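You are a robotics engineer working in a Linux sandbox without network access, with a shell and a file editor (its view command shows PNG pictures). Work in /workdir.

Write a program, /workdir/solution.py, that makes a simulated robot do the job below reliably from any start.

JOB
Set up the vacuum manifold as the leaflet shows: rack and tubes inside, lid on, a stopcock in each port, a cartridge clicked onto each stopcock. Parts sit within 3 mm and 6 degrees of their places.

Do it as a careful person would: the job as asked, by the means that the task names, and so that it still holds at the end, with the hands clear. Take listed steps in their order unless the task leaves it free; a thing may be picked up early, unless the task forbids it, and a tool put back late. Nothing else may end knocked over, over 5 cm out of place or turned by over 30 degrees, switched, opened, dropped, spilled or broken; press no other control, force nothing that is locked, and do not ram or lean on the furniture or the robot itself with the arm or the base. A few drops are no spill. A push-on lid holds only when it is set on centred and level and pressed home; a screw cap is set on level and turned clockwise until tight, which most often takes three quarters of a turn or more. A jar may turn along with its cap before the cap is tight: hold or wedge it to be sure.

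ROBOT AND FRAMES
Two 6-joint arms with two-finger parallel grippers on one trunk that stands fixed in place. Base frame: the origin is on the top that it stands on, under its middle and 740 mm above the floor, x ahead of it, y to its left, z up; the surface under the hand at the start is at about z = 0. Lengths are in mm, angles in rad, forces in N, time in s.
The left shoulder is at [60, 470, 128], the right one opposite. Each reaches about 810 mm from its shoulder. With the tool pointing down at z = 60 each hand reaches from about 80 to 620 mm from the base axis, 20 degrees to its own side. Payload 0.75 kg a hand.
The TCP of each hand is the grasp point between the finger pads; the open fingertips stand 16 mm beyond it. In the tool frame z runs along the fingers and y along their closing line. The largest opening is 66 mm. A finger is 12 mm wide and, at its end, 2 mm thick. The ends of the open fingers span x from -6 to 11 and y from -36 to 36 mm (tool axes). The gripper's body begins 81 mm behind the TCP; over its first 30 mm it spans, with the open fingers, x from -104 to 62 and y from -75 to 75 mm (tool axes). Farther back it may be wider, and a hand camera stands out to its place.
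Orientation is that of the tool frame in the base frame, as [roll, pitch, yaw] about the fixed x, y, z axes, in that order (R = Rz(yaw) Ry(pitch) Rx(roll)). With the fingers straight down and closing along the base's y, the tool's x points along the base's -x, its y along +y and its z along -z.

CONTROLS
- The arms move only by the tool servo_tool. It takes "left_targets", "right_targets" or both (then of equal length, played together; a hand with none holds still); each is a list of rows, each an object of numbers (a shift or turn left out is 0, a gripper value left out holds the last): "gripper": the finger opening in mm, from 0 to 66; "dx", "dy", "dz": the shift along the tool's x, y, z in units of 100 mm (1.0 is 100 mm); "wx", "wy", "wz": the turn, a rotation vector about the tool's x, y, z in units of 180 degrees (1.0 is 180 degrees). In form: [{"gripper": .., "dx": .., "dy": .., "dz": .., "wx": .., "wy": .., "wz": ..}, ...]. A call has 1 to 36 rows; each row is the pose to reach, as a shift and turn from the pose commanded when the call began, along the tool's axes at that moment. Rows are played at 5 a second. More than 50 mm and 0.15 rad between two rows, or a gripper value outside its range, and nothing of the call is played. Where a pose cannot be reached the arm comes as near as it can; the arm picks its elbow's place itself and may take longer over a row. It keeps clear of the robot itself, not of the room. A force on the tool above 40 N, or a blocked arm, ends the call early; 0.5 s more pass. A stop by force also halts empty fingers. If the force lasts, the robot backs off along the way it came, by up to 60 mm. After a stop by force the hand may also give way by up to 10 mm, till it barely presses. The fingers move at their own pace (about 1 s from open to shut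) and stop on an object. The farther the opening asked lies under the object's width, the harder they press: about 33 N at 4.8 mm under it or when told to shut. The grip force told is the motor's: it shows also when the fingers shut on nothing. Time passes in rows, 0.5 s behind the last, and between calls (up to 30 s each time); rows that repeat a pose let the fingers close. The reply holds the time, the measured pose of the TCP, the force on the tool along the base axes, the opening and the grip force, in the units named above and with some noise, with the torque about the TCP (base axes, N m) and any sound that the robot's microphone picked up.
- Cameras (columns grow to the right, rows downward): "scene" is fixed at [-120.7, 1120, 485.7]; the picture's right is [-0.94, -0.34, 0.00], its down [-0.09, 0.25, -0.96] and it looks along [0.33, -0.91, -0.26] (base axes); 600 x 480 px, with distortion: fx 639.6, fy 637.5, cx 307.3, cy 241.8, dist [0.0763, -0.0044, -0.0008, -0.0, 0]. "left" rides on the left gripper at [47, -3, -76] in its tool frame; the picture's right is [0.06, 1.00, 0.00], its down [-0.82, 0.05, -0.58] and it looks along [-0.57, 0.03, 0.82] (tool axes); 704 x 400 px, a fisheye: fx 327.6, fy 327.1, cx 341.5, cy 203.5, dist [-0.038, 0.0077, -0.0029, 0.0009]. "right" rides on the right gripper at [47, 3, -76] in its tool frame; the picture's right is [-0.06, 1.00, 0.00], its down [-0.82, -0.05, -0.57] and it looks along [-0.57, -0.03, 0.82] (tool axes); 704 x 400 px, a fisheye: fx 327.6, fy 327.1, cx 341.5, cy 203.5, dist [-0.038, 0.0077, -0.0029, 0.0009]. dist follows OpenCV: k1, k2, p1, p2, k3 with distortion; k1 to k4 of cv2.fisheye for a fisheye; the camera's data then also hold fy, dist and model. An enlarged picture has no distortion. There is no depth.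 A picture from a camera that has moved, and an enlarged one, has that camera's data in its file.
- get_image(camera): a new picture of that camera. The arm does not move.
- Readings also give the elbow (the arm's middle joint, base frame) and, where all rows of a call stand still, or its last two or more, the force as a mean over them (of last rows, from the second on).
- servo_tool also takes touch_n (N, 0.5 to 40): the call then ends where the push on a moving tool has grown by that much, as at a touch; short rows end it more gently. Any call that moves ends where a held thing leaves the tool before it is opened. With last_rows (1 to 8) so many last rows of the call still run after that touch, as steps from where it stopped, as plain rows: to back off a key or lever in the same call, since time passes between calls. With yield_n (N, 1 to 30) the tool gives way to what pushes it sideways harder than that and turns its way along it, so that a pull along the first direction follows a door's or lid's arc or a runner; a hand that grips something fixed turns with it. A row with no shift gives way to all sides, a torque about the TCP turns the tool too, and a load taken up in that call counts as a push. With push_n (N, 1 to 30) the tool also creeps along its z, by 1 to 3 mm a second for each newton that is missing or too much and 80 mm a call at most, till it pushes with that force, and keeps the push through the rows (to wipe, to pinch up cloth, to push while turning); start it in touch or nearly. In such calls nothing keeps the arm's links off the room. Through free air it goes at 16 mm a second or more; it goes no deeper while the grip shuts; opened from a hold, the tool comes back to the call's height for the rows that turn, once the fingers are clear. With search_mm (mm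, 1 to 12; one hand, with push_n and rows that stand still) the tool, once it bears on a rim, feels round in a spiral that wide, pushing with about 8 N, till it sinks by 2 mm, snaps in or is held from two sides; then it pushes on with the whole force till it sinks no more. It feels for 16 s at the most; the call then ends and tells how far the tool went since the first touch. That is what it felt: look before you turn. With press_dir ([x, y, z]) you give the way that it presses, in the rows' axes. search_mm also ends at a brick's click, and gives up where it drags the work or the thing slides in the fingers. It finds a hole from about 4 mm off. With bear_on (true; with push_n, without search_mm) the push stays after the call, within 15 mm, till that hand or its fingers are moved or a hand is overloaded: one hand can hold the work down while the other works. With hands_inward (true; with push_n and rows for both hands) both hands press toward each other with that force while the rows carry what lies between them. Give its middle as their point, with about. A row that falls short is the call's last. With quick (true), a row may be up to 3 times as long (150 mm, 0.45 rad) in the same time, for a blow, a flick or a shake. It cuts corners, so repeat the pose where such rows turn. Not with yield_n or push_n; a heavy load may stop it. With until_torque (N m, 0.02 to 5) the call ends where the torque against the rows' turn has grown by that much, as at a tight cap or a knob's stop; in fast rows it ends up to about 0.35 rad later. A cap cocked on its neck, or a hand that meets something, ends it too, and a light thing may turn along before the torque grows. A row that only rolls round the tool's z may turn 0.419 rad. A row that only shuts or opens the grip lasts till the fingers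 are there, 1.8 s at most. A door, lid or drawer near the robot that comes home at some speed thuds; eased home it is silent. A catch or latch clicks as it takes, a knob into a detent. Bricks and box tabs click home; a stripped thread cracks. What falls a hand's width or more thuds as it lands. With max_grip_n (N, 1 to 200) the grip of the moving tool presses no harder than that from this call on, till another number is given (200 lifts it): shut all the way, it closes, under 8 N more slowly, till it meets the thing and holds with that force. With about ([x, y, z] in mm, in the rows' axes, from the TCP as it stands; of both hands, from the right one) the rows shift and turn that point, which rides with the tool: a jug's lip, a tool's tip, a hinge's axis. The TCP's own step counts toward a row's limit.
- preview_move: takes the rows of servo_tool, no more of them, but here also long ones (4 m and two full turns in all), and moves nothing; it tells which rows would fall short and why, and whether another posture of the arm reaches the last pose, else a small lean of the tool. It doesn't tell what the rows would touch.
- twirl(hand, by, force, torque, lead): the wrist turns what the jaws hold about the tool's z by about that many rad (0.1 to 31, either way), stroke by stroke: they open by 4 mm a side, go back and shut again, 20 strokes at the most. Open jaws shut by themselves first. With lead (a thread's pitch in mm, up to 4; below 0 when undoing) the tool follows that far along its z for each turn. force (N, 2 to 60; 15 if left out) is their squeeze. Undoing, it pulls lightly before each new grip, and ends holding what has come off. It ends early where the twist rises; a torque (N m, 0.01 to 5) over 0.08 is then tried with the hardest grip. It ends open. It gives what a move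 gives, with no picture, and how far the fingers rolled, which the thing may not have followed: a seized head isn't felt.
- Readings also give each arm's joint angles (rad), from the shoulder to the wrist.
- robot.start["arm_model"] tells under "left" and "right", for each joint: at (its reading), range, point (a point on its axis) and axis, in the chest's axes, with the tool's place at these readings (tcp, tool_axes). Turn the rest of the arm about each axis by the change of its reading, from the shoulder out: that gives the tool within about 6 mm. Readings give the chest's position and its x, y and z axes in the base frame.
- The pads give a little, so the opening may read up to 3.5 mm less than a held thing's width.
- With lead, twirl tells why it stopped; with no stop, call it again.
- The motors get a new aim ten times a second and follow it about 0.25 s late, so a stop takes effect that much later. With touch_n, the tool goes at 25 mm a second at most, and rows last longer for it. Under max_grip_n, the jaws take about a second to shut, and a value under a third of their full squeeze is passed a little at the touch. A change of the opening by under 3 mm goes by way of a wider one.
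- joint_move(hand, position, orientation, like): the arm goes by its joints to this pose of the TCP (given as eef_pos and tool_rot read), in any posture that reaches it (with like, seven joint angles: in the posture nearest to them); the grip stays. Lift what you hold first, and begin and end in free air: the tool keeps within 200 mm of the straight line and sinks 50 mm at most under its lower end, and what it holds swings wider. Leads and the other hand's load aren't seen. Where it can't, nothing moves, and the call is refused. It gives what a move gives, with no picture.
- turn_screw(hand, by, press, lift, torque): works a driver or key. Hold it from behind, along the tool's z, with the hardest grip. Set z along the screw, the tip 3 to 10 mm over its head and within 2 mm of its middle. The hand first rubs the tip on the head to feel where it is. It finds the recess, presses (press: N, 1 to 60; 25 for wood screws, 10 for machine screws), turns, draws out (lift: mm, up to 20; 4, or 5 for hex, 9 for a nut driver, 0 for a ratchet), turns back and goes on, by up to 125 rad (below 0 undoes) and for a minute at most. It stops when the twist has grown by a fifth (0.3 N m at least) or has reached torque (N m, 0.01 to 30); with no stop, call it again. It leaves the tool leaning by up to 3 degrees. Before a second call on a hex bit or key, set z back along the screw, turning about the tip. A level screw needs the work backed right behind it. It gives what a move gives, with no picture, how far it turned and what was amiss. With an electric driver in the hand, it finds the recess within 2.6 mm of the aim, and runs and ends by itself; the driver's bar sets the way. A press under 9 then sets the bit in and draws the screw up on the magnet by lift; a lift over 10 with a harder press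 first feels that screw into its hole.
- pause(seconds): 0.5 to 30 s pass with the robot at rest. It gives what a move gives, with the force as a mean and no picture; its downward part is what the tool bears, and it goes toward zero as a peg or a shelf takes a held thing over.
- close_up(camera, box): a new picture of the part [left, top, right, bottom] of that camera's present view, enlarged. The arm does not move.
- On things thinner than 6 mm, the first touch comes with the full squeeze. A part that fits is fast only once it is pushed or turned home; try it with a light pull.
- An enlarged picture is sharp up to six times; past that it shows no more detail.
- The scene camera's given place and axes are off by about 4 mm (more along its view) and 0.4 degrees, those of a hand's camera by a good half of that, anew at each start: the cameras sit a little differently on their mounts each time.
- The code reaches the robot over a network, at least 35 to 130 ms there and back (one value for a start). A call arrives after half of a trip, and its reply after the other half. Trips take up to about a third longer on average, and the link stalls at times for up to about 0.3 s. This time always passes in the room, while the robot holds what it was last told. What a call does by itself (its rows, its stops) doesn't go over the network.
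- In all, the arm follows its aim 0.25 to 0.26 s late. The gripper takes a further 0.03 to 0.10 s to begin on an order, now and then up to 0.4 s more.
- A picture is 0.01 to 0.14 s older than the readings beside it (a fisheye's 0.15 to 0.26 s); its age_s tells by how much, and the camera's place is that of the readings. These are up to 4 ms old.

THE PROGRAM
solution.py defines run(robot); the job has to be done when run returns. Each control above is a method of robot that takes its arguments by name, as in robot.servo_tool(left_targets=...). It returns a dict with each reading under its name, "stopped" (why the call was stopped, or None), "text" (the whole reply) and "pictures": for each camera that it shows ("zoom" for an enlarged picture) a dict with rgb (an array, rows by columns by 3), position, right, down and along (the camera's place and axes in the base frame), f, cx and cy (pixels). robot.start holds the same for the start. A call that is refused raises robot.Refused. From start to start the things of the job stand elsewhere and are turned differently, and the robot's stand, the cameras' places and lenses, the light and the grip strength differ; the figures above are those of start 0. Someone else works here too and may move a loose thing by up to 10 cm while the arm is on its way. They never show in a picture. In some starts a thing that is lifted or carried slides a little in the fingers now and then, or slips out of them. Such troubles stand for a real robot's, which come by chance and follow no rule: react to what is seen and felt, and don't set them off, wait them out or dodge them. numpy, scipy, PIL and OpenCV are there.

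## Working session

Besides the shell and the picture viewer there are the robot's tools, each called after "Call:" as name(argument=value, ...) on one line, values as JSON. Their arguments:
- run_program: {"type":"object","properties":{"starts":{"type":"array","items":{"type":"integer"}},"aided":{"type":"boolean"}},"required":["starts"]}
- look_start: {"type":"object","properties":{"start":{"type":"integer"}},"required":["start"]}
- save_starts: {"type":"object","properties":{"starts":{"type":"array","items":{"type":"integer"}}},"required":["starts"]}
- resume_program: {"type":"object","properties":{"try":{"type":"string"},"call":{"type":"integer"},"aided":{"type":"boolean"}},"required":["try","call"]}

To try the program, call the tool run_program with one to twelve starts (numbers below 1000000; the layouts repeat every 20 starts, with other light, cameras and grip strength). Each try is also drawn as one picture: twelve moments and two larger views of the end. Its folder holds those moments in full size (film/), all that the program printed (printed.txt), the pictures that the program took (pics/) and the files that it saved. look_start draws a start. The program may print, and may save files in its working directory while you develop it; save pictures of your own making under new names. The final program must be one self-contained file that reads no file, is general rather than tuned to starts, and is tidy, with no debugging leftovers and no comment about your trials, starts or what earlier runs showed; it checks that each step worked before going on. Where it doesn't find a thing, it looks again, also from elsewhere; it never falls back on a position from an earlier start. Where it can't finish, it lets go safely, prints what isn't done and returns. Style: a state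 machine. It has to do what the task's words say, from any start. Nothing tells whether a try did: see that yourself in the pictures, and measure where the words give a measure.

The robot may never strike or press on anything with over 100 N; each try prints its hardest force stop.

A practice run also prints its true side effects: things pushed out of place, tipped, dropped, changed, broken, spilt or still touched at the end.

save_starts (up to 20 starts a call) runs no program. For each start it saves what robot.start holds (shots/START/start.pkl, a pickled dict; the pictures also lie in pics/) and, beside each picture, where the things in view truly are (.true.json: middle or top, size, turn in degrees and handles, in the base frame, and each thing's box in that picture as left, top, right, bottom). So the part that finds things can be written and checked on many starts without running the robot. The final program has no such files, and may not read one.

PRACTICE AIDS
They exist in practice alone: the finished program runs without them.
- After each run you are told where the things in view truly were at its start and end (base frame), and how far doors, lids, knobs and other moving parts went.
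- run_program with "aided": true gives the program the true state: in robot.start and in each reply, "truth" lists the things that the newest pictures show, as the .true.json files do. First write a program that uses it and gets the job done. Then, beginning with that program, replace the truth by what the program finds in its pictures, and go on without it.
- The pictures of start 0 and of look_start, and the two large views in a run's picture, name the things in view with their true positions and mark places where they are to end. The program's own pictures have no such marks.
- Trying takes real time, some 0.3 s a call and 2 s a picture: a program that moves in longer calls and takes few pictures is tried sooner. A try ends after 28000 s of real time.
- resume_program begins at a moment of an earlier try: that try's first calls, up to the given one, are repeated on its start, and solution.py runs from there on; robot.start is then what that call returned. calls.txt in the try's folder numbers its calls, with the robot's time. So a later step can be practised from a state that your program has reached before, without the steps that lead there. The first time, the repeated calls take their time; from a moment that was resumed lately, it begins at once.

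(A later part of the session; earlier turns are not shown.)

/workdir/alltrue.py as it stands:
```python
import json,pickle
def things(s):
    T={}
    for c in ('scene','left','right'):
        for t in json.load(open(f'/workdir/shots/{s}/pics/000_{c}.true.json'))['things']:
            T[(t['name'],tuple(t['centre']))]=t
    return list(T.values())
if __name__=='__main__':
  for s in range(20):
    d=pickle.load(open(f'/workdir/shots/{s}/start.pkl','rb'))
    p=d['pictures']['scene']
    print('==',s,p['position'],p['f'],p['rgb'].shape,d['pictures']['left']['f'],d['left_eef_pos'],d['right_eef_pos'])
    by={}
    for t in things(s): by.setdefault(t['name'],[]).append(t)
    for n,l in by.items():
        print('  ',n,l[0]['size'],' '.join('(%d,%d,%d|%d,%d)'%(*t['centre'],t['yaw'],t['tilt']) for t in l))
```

```bash
cd /workdir && cat src/i_grasp.py
```

```text
# ---------------------------------------------------------------- grasps and seats

Move = namedtuple('Move', 'cost arm part grip width opening seat goal')
Grip = namedtuple('Grip', 'width spots tilts cost on turns', defaults=(0, np.eye(4), True))
ANY_TILT = range(0, 170, 15)
GRIPS = {  # spots: the gripped point's height, and how far the fingertips reach past it; turns: it fits at any spin
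    'rack': [Grip(13.6, [(84, 9)], (0, 15, 28, 40)), Grip(15.6, [(84, 9)], (0, 15, 28, 40), 1, turned(Z, 90 * DEG))],
    'lid': [Grip(32, [(30, 9), (32, 6)], (0, 15, 28, 40)), Grip(16, [(37, 4)], (0, 15), 2, turned(Z, 90 * DEG))],
    'tube': [Grip(16, [(80, 9), (80, 3)], (0, 15, 30, 45, 60))],
    'stopcock': [Grip(12.4, [(29, 11), (32, 5.5), (31, 3), (31, 1.5)], (0, 15, 30, 45, 60, 75))],
    'cartridge': [Grip(15.6, [(48, 9), (48, 5.5), (48, 3), (36, 9)], (35, 45, 55, 65, 78))]}
RESCUES = {  # good enough to take a part out of a tight place
    'tube': [Grip(16, grid((10, 45, 80), (2, 5.5)), ANY_TILT)],
    'stopcock': [Grip(12.4, grid((28, 32, 36), (1.5, 4)), ANY_TILT), Grip(5.8, grid((1, 4), (1.5, 4)), ANY_TILT, 2),
                 Grip(36.9, grid([0], (2, 5.5)), [0], 1, pose(18.4 * Z, 90 * DEG * X)),
                 *(Grip(21.4, grid([18], (2, 5.5)), ANY_TILT, 1, pose(-3.2 * Y, yaw * Z), False)
                   for yaw in (0, np.pi))],
    'cartridge': [Grip(15.6, grid((11, 26, 42, 60), (2, 5.5)), ANY_TILT), Grip(4.3, grid([1], (1.5, 4)), ANY_TILT, 3)]}
Manner = namedtuple('Manner', 'grips spare slant room')  # spare: how much wider than the part the fingers open
USUAL = Manner(GRIPS, 10, .4, .6), Manner(GRIPS, 5, .4, .6)
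DARING = Manner(RESCUES, 7, .5, .6), Manner(RESCUES, 4, .6, -1), Manner(RESCUES, 3, .7, -3)
FREEDOM = {'rack': (1, 1, 0, 0, 0, 1), 'stopcock': (0, 0, 0, 0, 0, 1), 'cartridge': (0, 0, 0, 0, 0, 1)}
SUNK = {'rack': 7, 'tube': 4.5, 'lid': 4.5, 'stopcock': 2.6, 'cartridge': 2.6}  # seen any higher, it hangs
BACK, HOVER = 70, 18  # how far from the grasp, and how far over the seat's mouth, the hand first looks


class Seat:
    """A place for a part on its owner; a final one is where the leaflet shows it."""

    def __init__(self, owner, local, depth, final):
        self.owner, self.local, self.depth, self.final = owner, local, depth, final

    @property
    def pose(self):
        return self.owner.pose @ self.local


def spins(kind):
    """The turns about its own axis at which a part is tried."""
    return turned(Z, np.arange(0, 360, 180 if kind in BIG else 10) * DEG)


def grips(kind, W, grip):
    """Tool poses in the part's frame, by sort and spin, with their costs; W is the part's pose."""
    height, reach, tilt = np.array([(*spot, tilt * DEG) for spot in grip.spots
                                    for tilt in np.union1d(grip.tilts, np.negative(grip.tilts))]).T[..., None]
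    level = turned(Z, heading(W[2]) * (W[2, 2] < .9 and grip.turns))  # on a lying part the fingers close level
    G = (level @ spins(kind) @ grip.on @ pose(height[..., None] * Z) @ pointing(0, tilt)
         @ pose((reach[..., None] - 16) * Z - 3 * X))
    corners = [solid.corners for solid in SHAPES[kind]]
    middles = [(ends + np.roll(ends, 8, 0)) / 2 for ends in corners]
    points = carry(inverse(G), np.concatenate(corners + middles)).reshape(-1, 3)
    swept = fingers(grip.width + .2, 64, (-27, 0, 23, 36), (-3, 0, 10, 12))
    touch = np.min([finger.distance(points - 1.5 * Z) for finger in swept], 0).reshape(*G.shape[:2], -1).min(2) < 0
    touch[:, 1:] |= not grip.turns
    return G, np.where(touch, np.inf, grip.cost + 8 / (reach + 1) + np.minimum(np.abs(tilt), 1.4) ** 2)


def strain(arm, T, rise, gap, part, cost, least=.6):
    """Adds to the cost how awkward each tool pose is; the arm has to reach it, above it and behind it."""
    q = joints(arm.side, T)
    above, behind = joints(arm.side, pose(rise * Z) @ T), joints(arm.side, T @ pose(-45 * Z))
    ok = np.isfinite(cost) & within(q) & within(above) & within(behind)
    out = np.full(cost.shape, np.inf)
    if ok.any():
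        room = clearance(arm, q[ok], gap, (part,))[:, 0]
        margin = np.minimum(q[ok] - LOWEST, HIGHEST - q[ok])
        out[ok] = (cost[ok] + np.where(room > least, 6 / np.clip(room, .6, 8) + 5 * np.maximum(.6 - room, 0), np.inf)
                   + 4 * np.maximum(.35 - margin, 0).sum(1))
    return out


def passable(arm, T, shift, gap, part, least=.6):
    """Whether the tool can go straight from T by that shift."""
    q = joints(arm.side, pose(np.linspace(0, shift, 9)) @ T)
    smooth = within(q).all() and np.abs(np.diff(q, axis=0)).max() < .4
    return smooth and clearance(arm, q, gap, (part,))[:, 0].min() > least - .3


def placings(arm, part, G, width, seat, cost):
    """The tool poses at the seat for these grips, with their costs; a slanting view shows both tip and seat."""
    T = seat.pose @ G
    sight = unit(place(T, 16 * Z) - place(T, arm.mount[:3, 3]))
    unseen = place(inverse(G), 0 * Z)[..., 0] > 30
    cost = cost + 6 * (norm(sight[..., :2]) - .5) ** 2 + 3 * unseen
    return T, strain(arm, T, seat.depth + HOVER, width + 6, part, cost)


def insertable(arm, T, width, part, seat):
    return passable(arm, T, (seat.depth + HOVER) * Z, width, part) and passable(arm, T, -45 * T[:3, 2], width + 6, part)


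def any_spin(part, seat):
    """Whether the part may sit there at any of its spins."""
    return not (seat.final and part.kind == 'stopcock')


def lift_of(part):
    return max(part.seat.depth + 12 if part.seat else 0, 45)


def picks(arm, part, W, rise, manner, whim):
    """The width, tool poses and costs of each grip on the part at pose W; whim lets chance into the costs."""
    for grip in manner.grips.get(part.kind, ()):
        G, cost = grips(part.kind, W, grip)
        slant = np.abs((W @ G)[..., 2, 1]) * (W[2, 2] < .9)
        usable = (slant < manner.slant) & ((W @ G)[..., 2, 2] < 0)
        cost = np.where(usable, cost + 8 * slant + whim * RANDOM.random(cost.shape), np.inf)
        yield grip.width, G, strain(arm, W @ G, rise, grip.width + manner.spare, part, cost, manner.room)


def holds(arm, part, manner, whim):
    """Moves that grip a seated part, to set it right where it is."""
    for width, G, costs in picks(arm, part, part.pose, 0, manner, whim):
        for index in zip(*np.unravel_index(np.argsort(costs, None)[:8], costs.shape)):
            T, opening = part.pose @ G[index], width + manner.spare
            if np.isfinite(costs[index]) and passable(arm, T, -BACK * T[:3, 2], opening, part, manner.room):
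                yield Move(costs[index], arm, part, G[index], width, opening, part.seat, home(part, part.seat))


def plan(arm, part, W, seats, manner, whim):
    """The arm's best move of the part from pose W to each seat that it can take it to."""
    options, spare = list(picks(arm, part, W, lift_of(part), manner, whim)), manner.spare
    for seat in seats:
        moves = []
        for width, G, pick in options:
            free, usable = any_spin(part, seat), np.isfinite(pick)
            T, put = placings(arm, part, G, width, seat, np.where(usable | (free & usable.any(1)[:, None]), 0, np.inf))
            for _ in range(25):
                total = pick + (put.min(1, keepdims=True) if free else put)
                i, j = np.unravel_index(total.argmin(), total.shape)
                k, start = put[i].argmin() if free else j, W @ G[i, j]
                if not np.isfinite(total[i, j]):
                    break
                if not (passable(arm, start, -BACK * start[:3, 2], width + spare, part, manner.room)
                        and passable(arm, start, lift_of(part) * Z, width, part, manner.room)):
                    pick[i, j] = np.inf
                elif not insertable(arm, T[i, k], width, part, seat):
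                    put[i, k] = np.inf
                else:
                    goal = seat.local @ G[i, k] @ inverse(G[i, j])
                    moves.append(Move(total[i, j], arm, part, G[i, j], width, width + spare, seat, goal))
                    break
        if moves:
            yield min(moves, key=lambda move: move.cost)


def replan(move, seats):
    """The move as it can be finished with the part as it now sits in the fingers, or None."""
    arm, part = move.arm, move.part
    for seat in seats:
        G = spins(part.kind)[:None if any_spin(part, seat) else 1] @ inverse(part.local)
        T, cost = placings(arm, part, G, move.width, seat, .3 * norm(joints(arm.side, seat.pose @ G) - arm.q))
        for k in np.argsort(cost)[:12]:
            if np.isfinite(cost[k]) and insertable(arm, T[k], move.width, part, seat):
                return move._replace(seat=seat, goal=seat.local @ G[k] @ part.local)
    return None


def home(part, seat):
    """The rightly seated pose on the seat's owner that is nearest to the part's; a clicked one rights its owner too."""
    spin = heading((inverse(seat.local) @ part.seen_from(seat.owner)[0])[:3, 0])
    spin = np.pi * round(spin / np.pi) if part.kind in BIG else spin * any_spin(part, seat)
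    righted = inverse(seat.owner.local) @ seat.owner.seat.local if part.clicked and seat.owner.seat else np.eye(4)
    return righted @ seat.local @ turned(Z, spin)


def offset(part, seat, down):
    """The step, in its owner's axes, from the part to its home; if it is down, only where it has play."""
    step = between(part.seen_from(seat.owner)[0], home(part, seat))
    return step * FREEDOM.get(part.kind, 0) if down else step


def misfit(part, seat, down):
    """How far the part is off its seat, as a share of the 3 mm and 6 degrees allowed; a rack's ends count too."""
    step, points = offset(part, seat, down), part.box.corners.mean(0) + np.outer(SLOTS, X) * (part.kind == 'rack')
    return max(norm(step[:3] + np.cross(step[3:], points)).max() / 3, norm(step[3:]) / (6 * DEG))


def hang(part, seat):
    """How high the part's bottom is over its seat, at the highest corner."""
    return carry(inverse(seat.pose) @ part.pose, part.box.corners[::2])[:, 2].max()


def sunk(part, seat):
    """Whether the part is down in its seat all round."""
    return hang(part, seat) < (SUNK[part.kind] if seat.final else seat.depth * .6)


class Planner:
    """Knows the seats, and chooses what goes where."""

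    def __init__(self, world, arms):
        self.world, self.arms, self.places, self.shifted, self.whim = world, arms, {}, [], 0

    def seats(self, kind, table=SEATS):
        """All seats for that kind, or all its stations."""
        name, spots, depth = table.get(kind, (None, (), 0))
        owners = [owner for owner in self.world.all(name) if name not in SEATS or (owner.seat and owner.seat.final)]
        for owner in owners:
            turn = np.pi * (name == 'lid' and owner.local[0, 0] < 0) * Z  # the handles go to the tank's front
            self.places.setdefault((owner, kind), [Seat(owner, pose(at, turn), depth, table is SEATS) for at in spots])
        return [seat for owner in owners for seat in self.places[owner, kind]]

    def free(self, kind, table=SEATS):
        return [seat for seat in self.seats(kind, table) if all(part.seat is not seat for part in self.world.things)]

    def take_stock(self):
        """Notes which parts have left their seats, which are down in them, and which stand in a station."""
        for part in self.world.things:
            seat = part.seat
            if seat and (seat.owner not in self.world.things or norm(offset(part, seat, part.settled)[:2]) > 9):
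                part.seat, part.clicked, part.settled = None, False, False
            elif seat and seat.final and not part.settled and part.kind != 'cartridge' and sunk(part, seat):
                part.settle(home(part, seat))
            if not part.seat:
                stations = self.free(part.kind, STATIONS)
                part.seat = next((seat for seat in stations if misfit(part, seat, False) < 3), None)

    def spots(self, part):
        """Open places on the table to put the part down, those between the arms first; a small one is laid."""
        rest = pose(.5 * Z) if part.kind in BIG else pose((-part.box.size / 2, 0, 9.5), 90 * DEG * Y)
        places, yaws = RANDOM.uniform((80, -400, 0), (600, 400, 0), (600, 3)), RANDOM.uniform(-np.pi, np.pi, 600)
        T = pose(places, np.outer(yaws, Z)) @ rest
        points = carry(T, lattice(part.box)).reshape(-1, 3)
        room = np.min([solid.distance(points) for solid in ROOM[1:] + self.world.walls()] + [
            thing.distance(points) for thing in self.world.things if thing is not part], 0).reshape(len(T), -1).min(1)
        order = np.argsort(np.abs(T[:, 1, 3]) / 4 - np.minimum(room, 80) + RANDOM.uniform(0, 60, len(T)))
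        return [Seat(self.world.table, T[i], 0, False) for i in order[room[order] > 22][:20]]

    def moves(self, part, seats, W=None, manners=USUAL):
        """The best move to each of the seats that can be reached, the cheapest first."""
        for manner in manners:
            moves = [move for arm in self.arms
                     for move in plan(arm, part, part.pose if W is None else W, seats, manner, self.whim)]
            if moves:
                break
        return sorted(moves, key=lambda move: move.cost)

    def righting(self, part):
        for manner in (*USUAL, Manner(GRIPS, 4, .4, -1)):
            moves = [move for arm in self.arms for move in holds(arm, part, manner, self.whim)]
            if moves:
                return min(moves, key=lambda move: move.cost)
        return None

    def relay(self, part, seat):
        """A move to a place from which the part can go on to the seat."""
        for places in self.free(part.kind, STATIONS), self.spots(part) * (part.kind != 'tube'):
            for move in self.moves(part, places)[:8]:
                if self.moves(part, [seat], move.seat.owner.pose @ move.goal):
                    return move
        for other in self.world.all('tube') * (part.kind == 'tube'):  # a seated tube moves on and leaves its hole
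            if other.seat and other.seat.final and other not in self.shifted:
                for move in self.moves(other, [seat]):
                    self.shifted.append(other)
                    return move
        return None

    def next_move(self, kind):
        """Pairs the loose parts with the free seats, and begins with the hardest pair."""
        seats = self.free(kind)
        loose = [part for part in self.world.all(kind) if not (part.seat and part.seat.final)]
        direct = {(part, move.seat): move for part in loose for move in self.moves(part, seats)[::-1]}
        costs = np.array([[direct[part, seat].cost if (part, seat) in direct else 99 for seat in seats]
                          for part in loose])

        def hardness(pair):
            move = direct.get(pair)
            return move.cost + norm(move.seat.pose[:3, 3] - SHOULDERS[move.arm.side]) / 20 if move else 999

        pairs = [(loose[i], seats[j]) for i, j in zip(*linear_sum_assignment(costs))]
        for pair in sorted(pairs, key=hardness, reverse=True):
            move = direct.get(pair) or self.relay(*pair)
            if move:
                return move
        for part in RANDOM.permutation(loose):
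            for move in (self.moves(part, self.free(kind, STATIONS) * (not part.seat))
                         or self.moves(part, self.spots(part)[:6], None, USUAL + DARING)):
                return move
        return None
```

```bash
cd /workdir && cat src/j_job.py
```

```text
# ---------------------------------------------------------------- the job

WEIGHTS = {'rack': 1.2, 'lid': 2.}
PRESSES = {'lid': 18, 'stopcock': 14, 'cartridge': 16}
LIMITS = (.55, .65, .75, .85, np.inf)  # the misfit that is let pass, by how often the part has been righted


class Job:
    """The state machine: each state is a method that returns the next one."""

    def __init__(self, robot):
        self.robot, self.hands = robot, Hands(robot)
        self.world, self.arms = self.hands.world, self.hands.arms
        self.planner, self.count = Planner(self.world, self.arms), Counter()
        self.move, self.origin, self.free_height, self.stopping = None, None, 0, False

    def step(self, state):
        try:
            return state()
        except Exception as trouble:
            print(f'{state.__name__}: {trouble}')
            for arm in self.arms:
                arm.doubtful = True
            if self.tries(('trouble', self.progress()), 16):
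                return self.recover
            return self.give_up if self.tries('last steps', 6) else self.report

    def tries(self, what, most):
        """Counts a try, and tells whether it is still allowed."""
        self.count[what] += 1
        return self.count[what] <= most

    def seated(self, *kinds):
        return [part for part in self.world.things if part.kind in kinds and part.seat and part.seat.final]

    def progress(self):
        return len(self.seated(*SEATS))

    def lacking(self, kind):
        """Whether the next part of that kind, what it stands on, or the tank has yet to be found."""
        parts = self.world.all(kind)
        needed = ['tank'] + [part.base.kind for part in parts if part.base.kind in BIG]
        return len(parts) == len(self.seated(kind)) or any(map(self.world.missing, needed))

    def amiss(self, part):
        """Whether a seated part should be righted."""
        rightings = self.count['right', part]
        return misfit(part, part.seat, True) > LIMITS[min(rightings, 4)] if part.settled else rightings < 3

    def aim(self, height, aside=(0, 0)):
        """The tool's pose that holds the part that high over its seat."""
        return self.move.seat.owner.pose @ pose((*aside, height)) @ self.move.goal @ inverse(self.move.part.local)

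    def astray(self):
        """The step from the part's goal to where it is, in the axes of the seat's owner."""
        return between(self.move.goal, self.move.part.seen_from(self.move.seat.owner)[0])

    def mouth(self):
        """Points round the opening of the seat."""
        seat, part = self.move.seat, self.move.part
        if part.kind in BIG and seat.final:
            return carry(seat.owner.pose, grid((-114, -57, 0, 57, 114), (-48, 48), (15, 122)))
        return carry(seat.pose @ pose(seat.depth * Z), grid((-24, -8, 8, 24), (-16, 0, 16), (-10, 1)))

    def look(self, margin=30, seat=False):
        """Looks at the part, and at its seat too if told; returns the things seen."""
        arm, part = self.move.arm, self.move.part
        points = np.r_[part.corners, self.mouth()] if seat else part.corners
        chief = (part, self.move.seat.owner) if seat else (part,)
        return self.world.update(arm.close_up(points, margin), chief)

    def entered(self):
        """Whether the part has passed the rim; the rack has to be seen to, as it may swing in the fingers unfelt."""
        part, seat = self.move.part, self.move.seat
        if part.kind != 'rack':
            return self.astray()[2] < seat.depth - (1 if part.kind in MARKS and seat.final else 3)
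        part.blur(part.slip(0, 3, 0))
        return (part in self.look(8, True) or part in self.look(50)) and hang(part, seat) < seat.depth - 3

    def holding(self):
        return -5 < self.move.arm.gap - self.move.width < 3

    # ------------------------------------------------------------ finding the things

    def begin(self):
        for arm in self.arms:
            self.hands.park(arm)
        return self.survey

    def survey(self):
        self.hands.survey()
        if self.world.clutter > LOW:
            unsure = self.hands.unseen.sum() > 60 or min(map(len, self.world.seams.values())) < 2
            most = 40 if any(map(self.world.missing, BIG)) else 18 * unsure
            if self.tries(('first survey', self.hands.restarts), most):
                return self.survey
            self.world.clutter = LOW
        return self.search

    def search(self):
        visits, most = self.hands.visits, 3 + self.count['survey', self.progress()] // 2
        hints = [hint for hint in self.world.hints if len(visits(hint)) < most and self.world.missing(hint.kind)]
        if not hints:
            return self.choose
        hand = self.arms[1].pose[:3, 3]
        self.hands.examine(min(hints, key=lambda hint: 1000 * len(visits(hint)) + norm(hint.at - hand)))
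        return self.search

    def inspect(self):
        """Views what has been put together so far."""
        shut = self.seated('lid')
        parts = self.seated('lid', 'stopcock', 'cartridge') if shut else self.seated('rack', 'tube')
        tank = self.world.the('tank')
        points = np.concatenate([carry(part.pose, part.box.corners[1::2] + Z) for part in parts or [tank]])
        if tank.gone(self.world.update(self.hands.view(points, 270), parts + [tank], 400), 2):
            self.hands.lose(tank)
        return self.choose

    # ------------------------------------------------------------ choosing the next move

    def choose(self):
        world, planner, progress = self.world, self.planner, self.progress()
        self.move, planner.whim = None, 1.5 * self.count['trouble', progress]
        if self.stopping or not self.tries(('choose', progress), 70):
            return self.finish
        planner.take_stock()
        kind = next((kind for kind in SEATS if len(self.seated(kind)) < COUNTS[kind]), None)
        if kind and self.lacking(kind):
            return self.survey if self.tries(('survey', progress), 25) else self.finish
        rightings = sum(self.count['right', part] for part in self.seated('rack', 'cartridge'))
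        if kind in (*BIG, None) and self.tries(('inspect', kind, rightings), 2):
            return self.inspect
        covered = self.seated('rack', 'tube') * len(self.seated('lid')) + self.seated('rack') * (kind == 'tube')
        covered += [part.seat.owner for part in self.seated('cartridge')]
        for part in self.seated(*SEATS):
            if part not in covered and self.amiss(part):
                self.move = planner.righting(part)
                if self.move:
                    return self.approach
                self.count['right', part] += 1
        if not kind:
            return self.finish
        self.move = planner.next_move(kind)
        if self.move:
            return self.approach
        if world.missing(kind) and self.tries(('survey', progress), 8):
            return self.survey
        for part in set(world.all(kind)) - set(self.seated(kind)):
            self.hands.review(part)
        raise Trouble(f'no way to move a {kind}')

    # ------------------------------------------------------------ taking a part

    def approach(self):
        arm, part = self.move.arm, self.move.part
        before = part.pose
        self.hands.go(arm, [joints(arm.side, before @ self.move.grip @ pose(-BACK * Z))])
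        if clearance(arm, arm.q[None], OPEN)[0, 0] > 5:
            arm.grip(OPEN)
        if part not in self.look(40) and part not in self.look(90):
            return self.miss
        change = between(before, part.pose)
        if norm(change[:3]) > 9 or norm(change[3:]) > 9 * DEG or (part.seat is self.move.seat and not self.amiss(part)):
            return self.choose
        arm.grip(self.move.opening)
        return self.close_in

    def miss(self):
        """The part does not show where it should: it is looked for from elsewhere."""
        part = self.move.part
        self.count['right', part] += part.settled
        self.hands.review(part)
        raise Trouble(f'the {part.kind} did not show where it was')

    def close_in(self):
        arm, part = self.move.arm, self.move.part
        arm.glide(part.pose @ self.move.grip @ pose(-25 * Z), 6)
        if part not in self.look() and part not in self.look(70) and part.misses:
            raise Trouble(f'the {part.kind} is not in front of the fingers')
        return self.grasp

    def grasp(self):
        arm, part, grip = self.move.arm, self.move.part, self.move.grip
        arm.glide(part.pose @ grip, 2.5)
        if norm((arm.pose - part.pose @ grip)[:3, 3]) > 6:
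            raise Trouble(f'the fingers did not get round the {part.kind}')
        arm.grip(0)
        if not self.holding():
            part.blur(loosely(part.kind, part.local, 3, 200 / part.box.size))
            raise Trouble(f'the fingers missed the {part.kind}')
        self.origin = part.seat or Seat(self.world.table, part.pose, 0, False)
        self.free_height, self.count['jam'], arm.clicked = part.pose[2, 3] + lift_of(part), 0, False
        arm.held, part.settled = part, False
        part.attach(arm, loosely(part.kind, inverse(grip), 1.3, 130 / part.box.size))
        ends = (place(grip, 10 * Z)[2] + np.array([[-8], [8]])) * grip[2, :3]  # the fingers centre these two points
        slope = np.c_[[Y, Y], np.cross(ends, Y)]
        part.observe(arm, inverse(grip), slope.T @ slope / .4 ** 2)
        if part.seat is not self.move.seat:
            return self.lift
        self.count['right', part], self.count['in hand', part] = self.count['right', part] + 1, 0
        self.look(15, True)
        return self.right

    def lift(self):
        arm, part = self.move.arm, self.move.part
        arm.push = WEIGHTS.get(part.kind, 0) * Z
        shift = way_out(arm) if part.kind in BIG and part.pose[2, 3] < 9 else 0 * Z
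        if norm(shift[:2]) > 8:
            arm.glide(pose(shift * Z) @ arm.pose)
            arm.glide(pose(shift * (X + Y)) @ arm.pose)
        clear = pose(max(self.free_height - part.pose[2, 3], 0) * Z) @ arm.pose
        with suppress(Trouble):
            arm.glide(clear, 3)
        if part.seat:
            part.seat.owner.jostle()
        part.seat = None
        if not self.holding():
            raise Trouble(f'the {part.kind} slipped out')
        if arm.pose[2, 3] < clear[2, 3] - 11:
            print(f'the {part.kind} is caught')
            return self.set_down
        if part not in self.look(15):
            part.blur(part.slip(2, 4, 10))
            self.look(50)
        return self.carry

    # ------------------------------------------------------------ seating it

    def carry(self):
        arm, part, planner = self.move.arm, self.move.part, self.planner
        wanted = [self.move.seat] + planner.free(part.kind) if self.count['jam'] < 9 and not self.stopping else []
        others = planner.free(part.kind, STATIONS) + [self.origin] + planner.spots(part)
        self.move = replan(self.move, wanted + others) or self.move
        seat, seen = self.move.seat, []
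        for glances in (2 * (part.kind in BIG) or self.count['jam'] > 0, 1):
            for _ in range(glances * (seat.depth > 0)):
                self.hands.glance(arm, self.aim(seat.depth + HOVER), self.mouth())
                seen += self.world.update(arm.close_up(self.mouth(), 30), [part, seat.owner])
            if glances and seat.depth and seat.owner.gone(seen, 1):
                return self.find_owner
            self.hands.go(arm, [joints(arm.side, self.aim(seat.depth + HOVER))])
            seen += self.look(15, True)
            if seat.owner in seen or not seat.depth:
                break
        if not within(joints(arm.side, self.aim(0)), .04) and self.tries(('replan', self.progress()), 6):
            return self.carry
        return self.align if seat.depth else self.lay

    def find_owner(self):
        owner = self.move.seat.owner.base
        self.hands.lose(owner)
        self.hands.survey()
        if not self.world.missing(owner.kind):
            return self.carry
        return self.find_owner if self.tries(('find owner', self.progress()), 16) else self.give_up

    def lay(self):
        self.move.arm.glide(self.aim(0), 2.5, 0)
        return self.release

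    def align(self):
        arm, seat = self.move.arm, self.move.seat
        arm.push = WEIGHTS.get(self.move.part.kind, 0) * Z
        self.free_height, arm.clicked = seat.pose[2, 3] + seat.depth + 12, False
        arm.glide(self.aim(seat.depth + 9), 2.5)
        self.look(8, True)
        return self.insert

    def insert(self):
        """Goes in by up to 10 mm, and on only if the part has passed the rim; later tries feel round a little."""
        arm, part, seat = self.move.arm, self.move.part, self.move.seat
        jams = self.count['jam']
        radius = min(.8 + .2 * jams, 2) + (part.kind == 'rack')
        for peck in range(4 if jams else 1):
            aside = turned(Z, 2.1 * peck + 2.4 * jams)[:2, 0] * (peck > 0) * radius
            arm.glide(self.aim(seat.depth + 4, aside), 1.5)
            arm.glide(self.aim(max(seat.depth - 10, 0), aside), 1.3, 0)
            if self.astray()[2] > seat.depth - 4.5:
                arm.press(5)
                arm.ease()
            if self.entered():
                if seat.depth > 20:
                    arm.glide(self.aim(0), 3, 0)
                return self.press
        return self.jammed

    def right(self):
        """Shifts and turns a part that is in its seat."""
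        arm, part, seat = self.move.arm, self.move.part, self.move.seat
        step = twice(seat.owner.pose) @ offset(part, seat, True)
        arm.glide(nudged(part.pose, step) @ inverse(part.local), 1, 0)
        if part.clicked:
            seat.owner.blur(PLAY['stopcock'])
        self.move = self.move._replace(goal=home(part, seat))
        return self.press

    def press(self):
        arm, part, seat = self.move.arm, self.move.part, self.move.seat
        snaps, arm.push = seat.final and part.kind == 'cartridge', 0 * Z
        arm.press(PRESSES.get(part.kind, 4) if seat.final and not part.clicked else 4)
        if snaps and not (arm.clicked or part.clicked):
            arm.press(5)
        arm.ease()
        part.clicked |= snaps and arm.clicked
        seat.owner.jostle()
        self.look(8, True)
        play = 3.4 if seat.final and part.kind in MARKS else 9
        if not part.clicked and (self.astray()[2] < -7 or norm(self.astray()[:2]) > play):
            self.count['jam'] += 1
            raise Trouble(f'the {part.kind} has missed its seat')
        if not part.clicked and not sunk(part, seat):
            return self.jammed
        part.clicked = snaps and (part.clicked or not self.tries(('silent', part), 1))
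        if seat.final and not snaps and misfit(part, seat, True) > .45 and self.tries(('in hand', part), 2):
            return self.right
        return self.release

    def jammed(self):
        """The part bears on something: most times a new look from close by will do."""
        self.count['jam'] += 1
        print(f'the {self.move.part.kind} did not go in')
        if not self.count['jam'] % 3:
            raise Trouble('taking it out for a new approach')
        if self.astray()[2] < self.move.seat.depth - 10:
            self.move.arm.glide(pose((self.free_height - self.move.part.pose[2, 3]) * Z) @ self.move.arm.pose, 3)
        return self.align

    def release(self):
        arm, part, seat = self.move.arm, self.move.part, self.move.seat
        arm.push = 0 * Z
        arm.grip(self.move.width + 6)
        arm.held, part.seat = None, seat if seat.depth else None
        part.attach(seat.owner, loosely(part.kind, self.move.goal, 1, 60 / part.box.size) * (1 if seat.depth else 9))
        if part.clicked:
            part.reset(seat.owner, seat.local @ turned(Z, heading(part.local[:3, 0])), PLAY[part.kind])
            part.settled = True
        arm.back_off(self.move.width + 6)
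        return self.check

    def check(self):
        part, seat = self.move.part, self.move.seat
        seen = part in self.look(15, True) or part.settled or part in self.look(60, True)
        return self.choose if seen or (seat.depth and not part.misses) else self.miss

    # ------------------------------------------------------------ trouble, and the end

    def recover(self):
        arm = self.move.arm if self.move else None
        if arm and arm.held:
            arm.grip(0)
            if self.holding():
                self.count['jam'] += self.count['trouble', self.progress()] > 4
                return self.release if arm.held.clicked or arm.held.seat is self.move.seat else self.lift
            return self.dropped
        move, self.move = self.move, None
        if move and (arm.gap < move.width or move.part.distance(arm.pose[None, :3, 3]) < 30):
            arm.back_off(move.opening)
        return self.search if self.world.clutter == LOW else self.survey

    def dropped(self):
        """The part has left the fingers: if it was over its seat or its old place, it is looked for there first."""
        arm, part = self.move.arm, self.move.part
        arm.held, arm.push = None, 0 * Z
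        under = [seat for seat in (self.move.seat, self.origin) if norm((part.pose - seat.pose)[:2, 3]) < 8]
        if not under:
            self.hands.lose(part)
            return self.recover
        seat = under[0]
        part.reset(seat.owner, home(part, seat), loosely(part.kind, seat.local, 3, 300 / part.box.size))
        part.seat = seat if seat.depth else None
        arm.back_off(self.move.opening)
        return self.miss

    def give_up(self):
        """What is held is put back; then nothing more is begun."""
        self.stopping = True
        if self.move and self.move.arm.held and self.count['last steps'] < 4:
            return self.recover
        if self.move and self.move.arm.held:
            return self.set_down
        return self.finish

    def set_down(self):
        """Lowers the part straight onto what is under it."""
        arm, before = self.move.arm, np.inf
        with suppress(Trouble):
            while arm.pose[2, 3] < before - 6:
                before = arm.pose[2, 3]
                arm.glide(pose(-12 * Z) @ arm.pose, 2, 0)
        self.move = self.move._replace(seat=Seat(self.world.table, self.move.part.pose, 0, False))
        return self.release

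    def finish(self):
        for arm in self.arms:
            self.hands.park(arm)
        return self.report

    def report(self):
        for kind in SEATS:
            done = [part for part in self.seated(kind) if part.settled and misfit(part, part.seat, True) < 1]
            if len(done) < COUNTS[kind]:
                print(f'not done: {COUNTS[kind] - len(done)} of {COUNTS[kind]} {kind}(s) not seen in place')
```

```bash
cd /workdir && ls runs/054_start226 runs/054_start229 | head -40; ls snap; ls -la runs/054_start226/* | head -30; df -h /workdir | tail -1; cat dry.py; cat harness.py
```

```text
runs/054_start226:
st

runs/054_start229:
st
034
035
036
037
038
039
041
042
046
049
051
054
total 24
drwxr-xr-x 2 agent agent 20480 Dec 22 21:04 .
drwxr-xr-x 3 agent agent  4096 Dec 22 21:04 ..
/dev/vda        252G  6.8G   75G   9% /
"ideal motion, true poses: tests planner, routes and the state logic"
from dv import *
import dv,traceback
from alltrue import things
NMS={'vacuum tank':'tank','collection rack':'rack','manifold lid':'lid','collection tube':'tube','stopcock':'stopcock','extraction cartridge':'cartridge'}
class R(Fake):
    class Refused(Exception): pass
def follow(s,path,*a,**k): s.reading=np.array(path[-1]);Dry.moves+=1
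def grip(s,g): s.gap=g if g else Dry.job.move.width-1.5
def press(s,f): s.clicked=True
Arm.follow,Arm.grip,Arm.press,Arm.ease,Arm.affirm=follow,grip,press,lambda s:0,lambda s:0
Arm.close_up=lambda s,*a:None
World.update=lambda s,p,chief=(),*a:list(chief)
class Dry: moves=0
def scatter_parts(w,kind,n,rng,lying=.8):
    for _ in range(n):
        while 1:
            lie=rng.random()<lying;xy=rng.uniform((40,-470),(590,200));yaw=rng.uniform(-np.pi,np.pi)
            if kind=='cartridge': T=turned(Y,88.3*DEG)@pose(-37*Z);z=8.9
            elif lie: T=turned(Y,90*DEG)@turned(Z,rng.choice([0,np.pi,0,np.pi,-np.pi/2])+rng.normal(0,.2))@pose(-18.5*Z);z=6.4
            else: T=np.eye(4);z=0
            T=pose((*xy,z),yaw*Z)@T;c=carry(T,bounds(kind).corners);c=np.r_[c,[c.mean(0)]]
            if min(t.distance(c).min() if t.kind!='leaflet' else t.distance(c).min()-10 for t in w.things)>12 and min(s.distance(c).min() for s in ROOM[1:])>15 and norm(xy)<680: break
        w.add(kind,None,T,spread(.1,.1))
def layout(s):
    "kind,pose list: found in a run if there is one, else from the truth"
    f=f'/workdir/worlds/{s%20}.pkl'
    if os.path.exists(f): return pickle.load(open(f,'rb'))
    out=[]
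    for t in things(s%20):
        k=NMS[t['name']];Rm=turned(Z,t['yaw']*DEG)@turned(Y,t['tilt']*DEG);out.append((k,pose(t['centre'])@Rm@pose(-bounds(k).corners.mean(0)*(k=='tank',k in('tank','stopcock'),1))))
    L=[T for k,T in out if k=='lid'][0];out.append(('parts tray',pose((L[0,3]+105,L[1,3],0))))
    tb=np.array([T for k,T in out if k=='tube']);out.append(('tube tray',pose((*tb[:,:2,3].mean(0),0),(heading(tb[0,:3,0])+np.pi/2)*Z)@pose((-61,0,0))))
    tank=[T for k,T in out if k=='tank'][0]
    if tank[0,3]<400: out.append(('leaflet',pose((510,-10,0),-np.pi/2*Z)))
    return out
def build(s):
    job=Dry.job=Job(R(s));w=job.world;rng=np.random.default_rng(s)
    for k,T in layout(s):
        if s<20 or k not in('stopcock','cartridge'): w.add(k,None,T,spread(.1,.1))
    scatter_parts(w,'stopcock',6-len(w.all('stopcock')),rng,.5);scatter_parts(w,'cartridge',6-len(w.all('cartridge')),rng)
    w.clutter=110;w.seams={0:[w.the('parts tray').pose[0,3]+398],-90:[638]}
    for a in job.arms: a.reading=joints(a.side,pose((300,SHOULDERS[a.side][1],330))@pointing(0,0))
    return job
def dry(s,verbose=False):
    job=build(s);state=job.choose;o=[];t0=time.process_time();dv.print=lambda m:o.append('!'+m.split(':')[0]+'('+m.split(': ')[-1][:22]+')')
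    n=0
    while state:
        name=state.__name__
        def wrapped(state=state):
            try: return state()
            except Trouble: raise
            except Exception: print(traceback.format_exc());raise SystemExit
        wrapped.__name__=name
        state=job.step(wrapped);m=job.move
        if name=='choose' and m:
            o.append(f"{m.part.kind[0].upper() if m.part.pose[2,2]>.9 else m.part.kind[0]}{m.arm.side[0]}{m.cost:.0f}"+('' if m.seat.final else '>st' if m.seat.depth else '>tb')+('>sh' if m.part.seat and m.part.seat.final else ''))
        if sum(x[0]=='!' for x in o)>3 or len(o)>34 or time.process_time()-t0>250: break
    ok=job.progress()==20
    print(s,'OK' if ok else 'FAIL',round(time.process_time()-t0),' '.join(o if verbose else [x for x in o if '>' in x or x[0]=='!']),*([] if ok else [(t.kind[0],*t.middle.round().astype(int).tolist()) for t in job.world.things if t.kind in SEATS and not(t.seat and t.seat.final)]),flush=True)
    return job
if __name__=='__main__':
    for s in sys.argv[1:]:
        if s!='v': dry(int(s),'v' in sys.argv)
from dv import *
import dv,traceback
real_print=print
class Spy:
    verbose=False
    def __init__(s,robot,log,n=0): s.r=robot;s.start=robot.start;s.n=n;s.log=log;s.t=0;s.last=robot.start
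    def __getattr__(s,k):
        f=getattr(s.r,k)
        if not callable(f) or k=='Refused': return f
        def call(**kw):
            r=f(**kw);s.n+=1;s.t=r.get('time_s',s.t);s.last=r
            if r.get('stopped'): s.log('    STOP '+str(r['stopped'])[:150])
            if k=='servo_tool':
                side='left' if 'left_targets' in kw else 'right';s.log(f"      {s.n} {len(kw[side+'_targets'])}r f{r1(r[side+'_contact_force'])} z{r[side+'_eef_pos'][2]}") if s.verbose else None
            odd=[l for l in r['text'].splitlines() if l.strip() and not l.startswith(('left','right','chest','time'))]
            if odd and k!='close_up': s.log(f'    TEXT {s.n} '+' | '.join(odd)[:200])
            if k=='close_up' and 'truth' in r: pickle.dump(r['truth'],open(f'st/t{Recorder.me.n:03d}.pkl','wb'))
            return r
        return call
_track=World.track
def track(self,pic,th,*a,**k):
    self.lastfit=None;r=_track(self,pic,th,*a,**k);f=self.lastfit;self.lastfit=None
    if r is not None and f and hasattr(Recorder,'me'): Recorder.me.notes.append(f"{th.kind[:5] if ' ' not in th.kind else th.kind[0]+'T'}{'*'*isinstance(th.parent,Arm)}{'+' if r else '-'}{f.matched*10:.0f}"+('' if r else f'(c{f.colour:.1f}l{f.least:.1f}s{f.surprise:.0f})'))
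    return r
_locate=World.locate
def locate(self,*a,**k):
    f=_locate(self,*a,**k);self.lastfit=max(f,self.lastfit,key=lambda f:f.merit) if getattr(self,'lastfit',None) else f;return f
World.track=track;World.locate=locate
_adopt=World.adopt
def adopt(self,pic,kind,f,*a):
    _adopt(self,pic,kind,f,*a)
    if hasattr(Recorder,'me'): Recorder.me.notes.append(f'NEW:{kind[:5]}{f.matched*100:.0f}')
World.adopt=adopt
def r1(v): return '('+' '.join(f'{x:.1f}' for x in v)+')'
def drive(robot,resume=None,stop=lambda job,name:False,hook=None):
    out=open('log.txt','w',buffering=1);log=lambda s:real_print(s,file=out);spy=Spy(robot,log);dv.print=lambda s:log('!! '+s)
    if resume: job,name,spy.n=restore(resume,spy);state=getattr(job,name)
    if not resume: job=Job(spy);state=job.begin
    rec=Recorder(job);rec.notes=[];job.log=None
    if hook: state=hook(job,spy,log) or state
    while state:
        name=state.__name__;rec.save(f'c{spy.n:04d}',(job,name,spy.n));n0,p0=spy.n,rec.n;rec.notes.clear()
        if stop(job,name): break
        if name=='choose' and not resume and not hasattr(rec,'found'):
            rec.found=1;pickle.dump([(t.kind,t.pose) for t in job.world.things],open('world.pkl','wb'));log('FOUND '+str([len(job.world.all(k)) for k in COUNTS])+str({k:[int(x) for x in v] for k,v in job.world.seams.items()}))
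        def wrapped(state=state):
            try: return state()
            except (Trouble,robot.Refused): raise
            except Exception: log(traceback.format_exc());raise
        wrapped.__name__=name;cpu=time.process_time()
        try: state=job.step(wrapped)
        except Exception: real_print(traceback.format_exc()[-400:]);state=None
        m=job.move;o=f'c{n0} p{p0} {spy.t:.0f}s {name} '
        if m and name=='choose': o+=f'== {m.part.kind} at {r1(m.part.middle)} {m.arm.side} cost {m.cost:.1f} tilt {np.arccos(-m.grip[2,2])/DEG:.0f} seat {r1(m.seat.local[:3,3])}{"" if m.seat.final else " RELAY"} '
        if m and name in('approach','close_in','grasp','lift'): 
            d=between(inverse(m.grip),m.part.seen_from(m.arm)[0]);o+=f'{r1(d[:3])}{r1(d[3:]/DEG)} gap {m.arm.gap:.1f} '
        if m and name in('carry','align','insert','right','lay','press','release','check'): d=job.astray();o+=f'{r1(d[:3])}{r1(d[3:]/DEG)} '
        if time.process_time()-cpu>5: o+=f'cpu{time.process_time()-cpu:.0f} '
        log(o+' '.join(rec.notes))
    rec.save('end',job)
    real_print('cpu',round(time.process_time()),[len(job.seated(k)) for k in SEATS],'troubles',sum(v for k,v in job.count.items() if k[0]=='trouble'))
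    return job,spy
```

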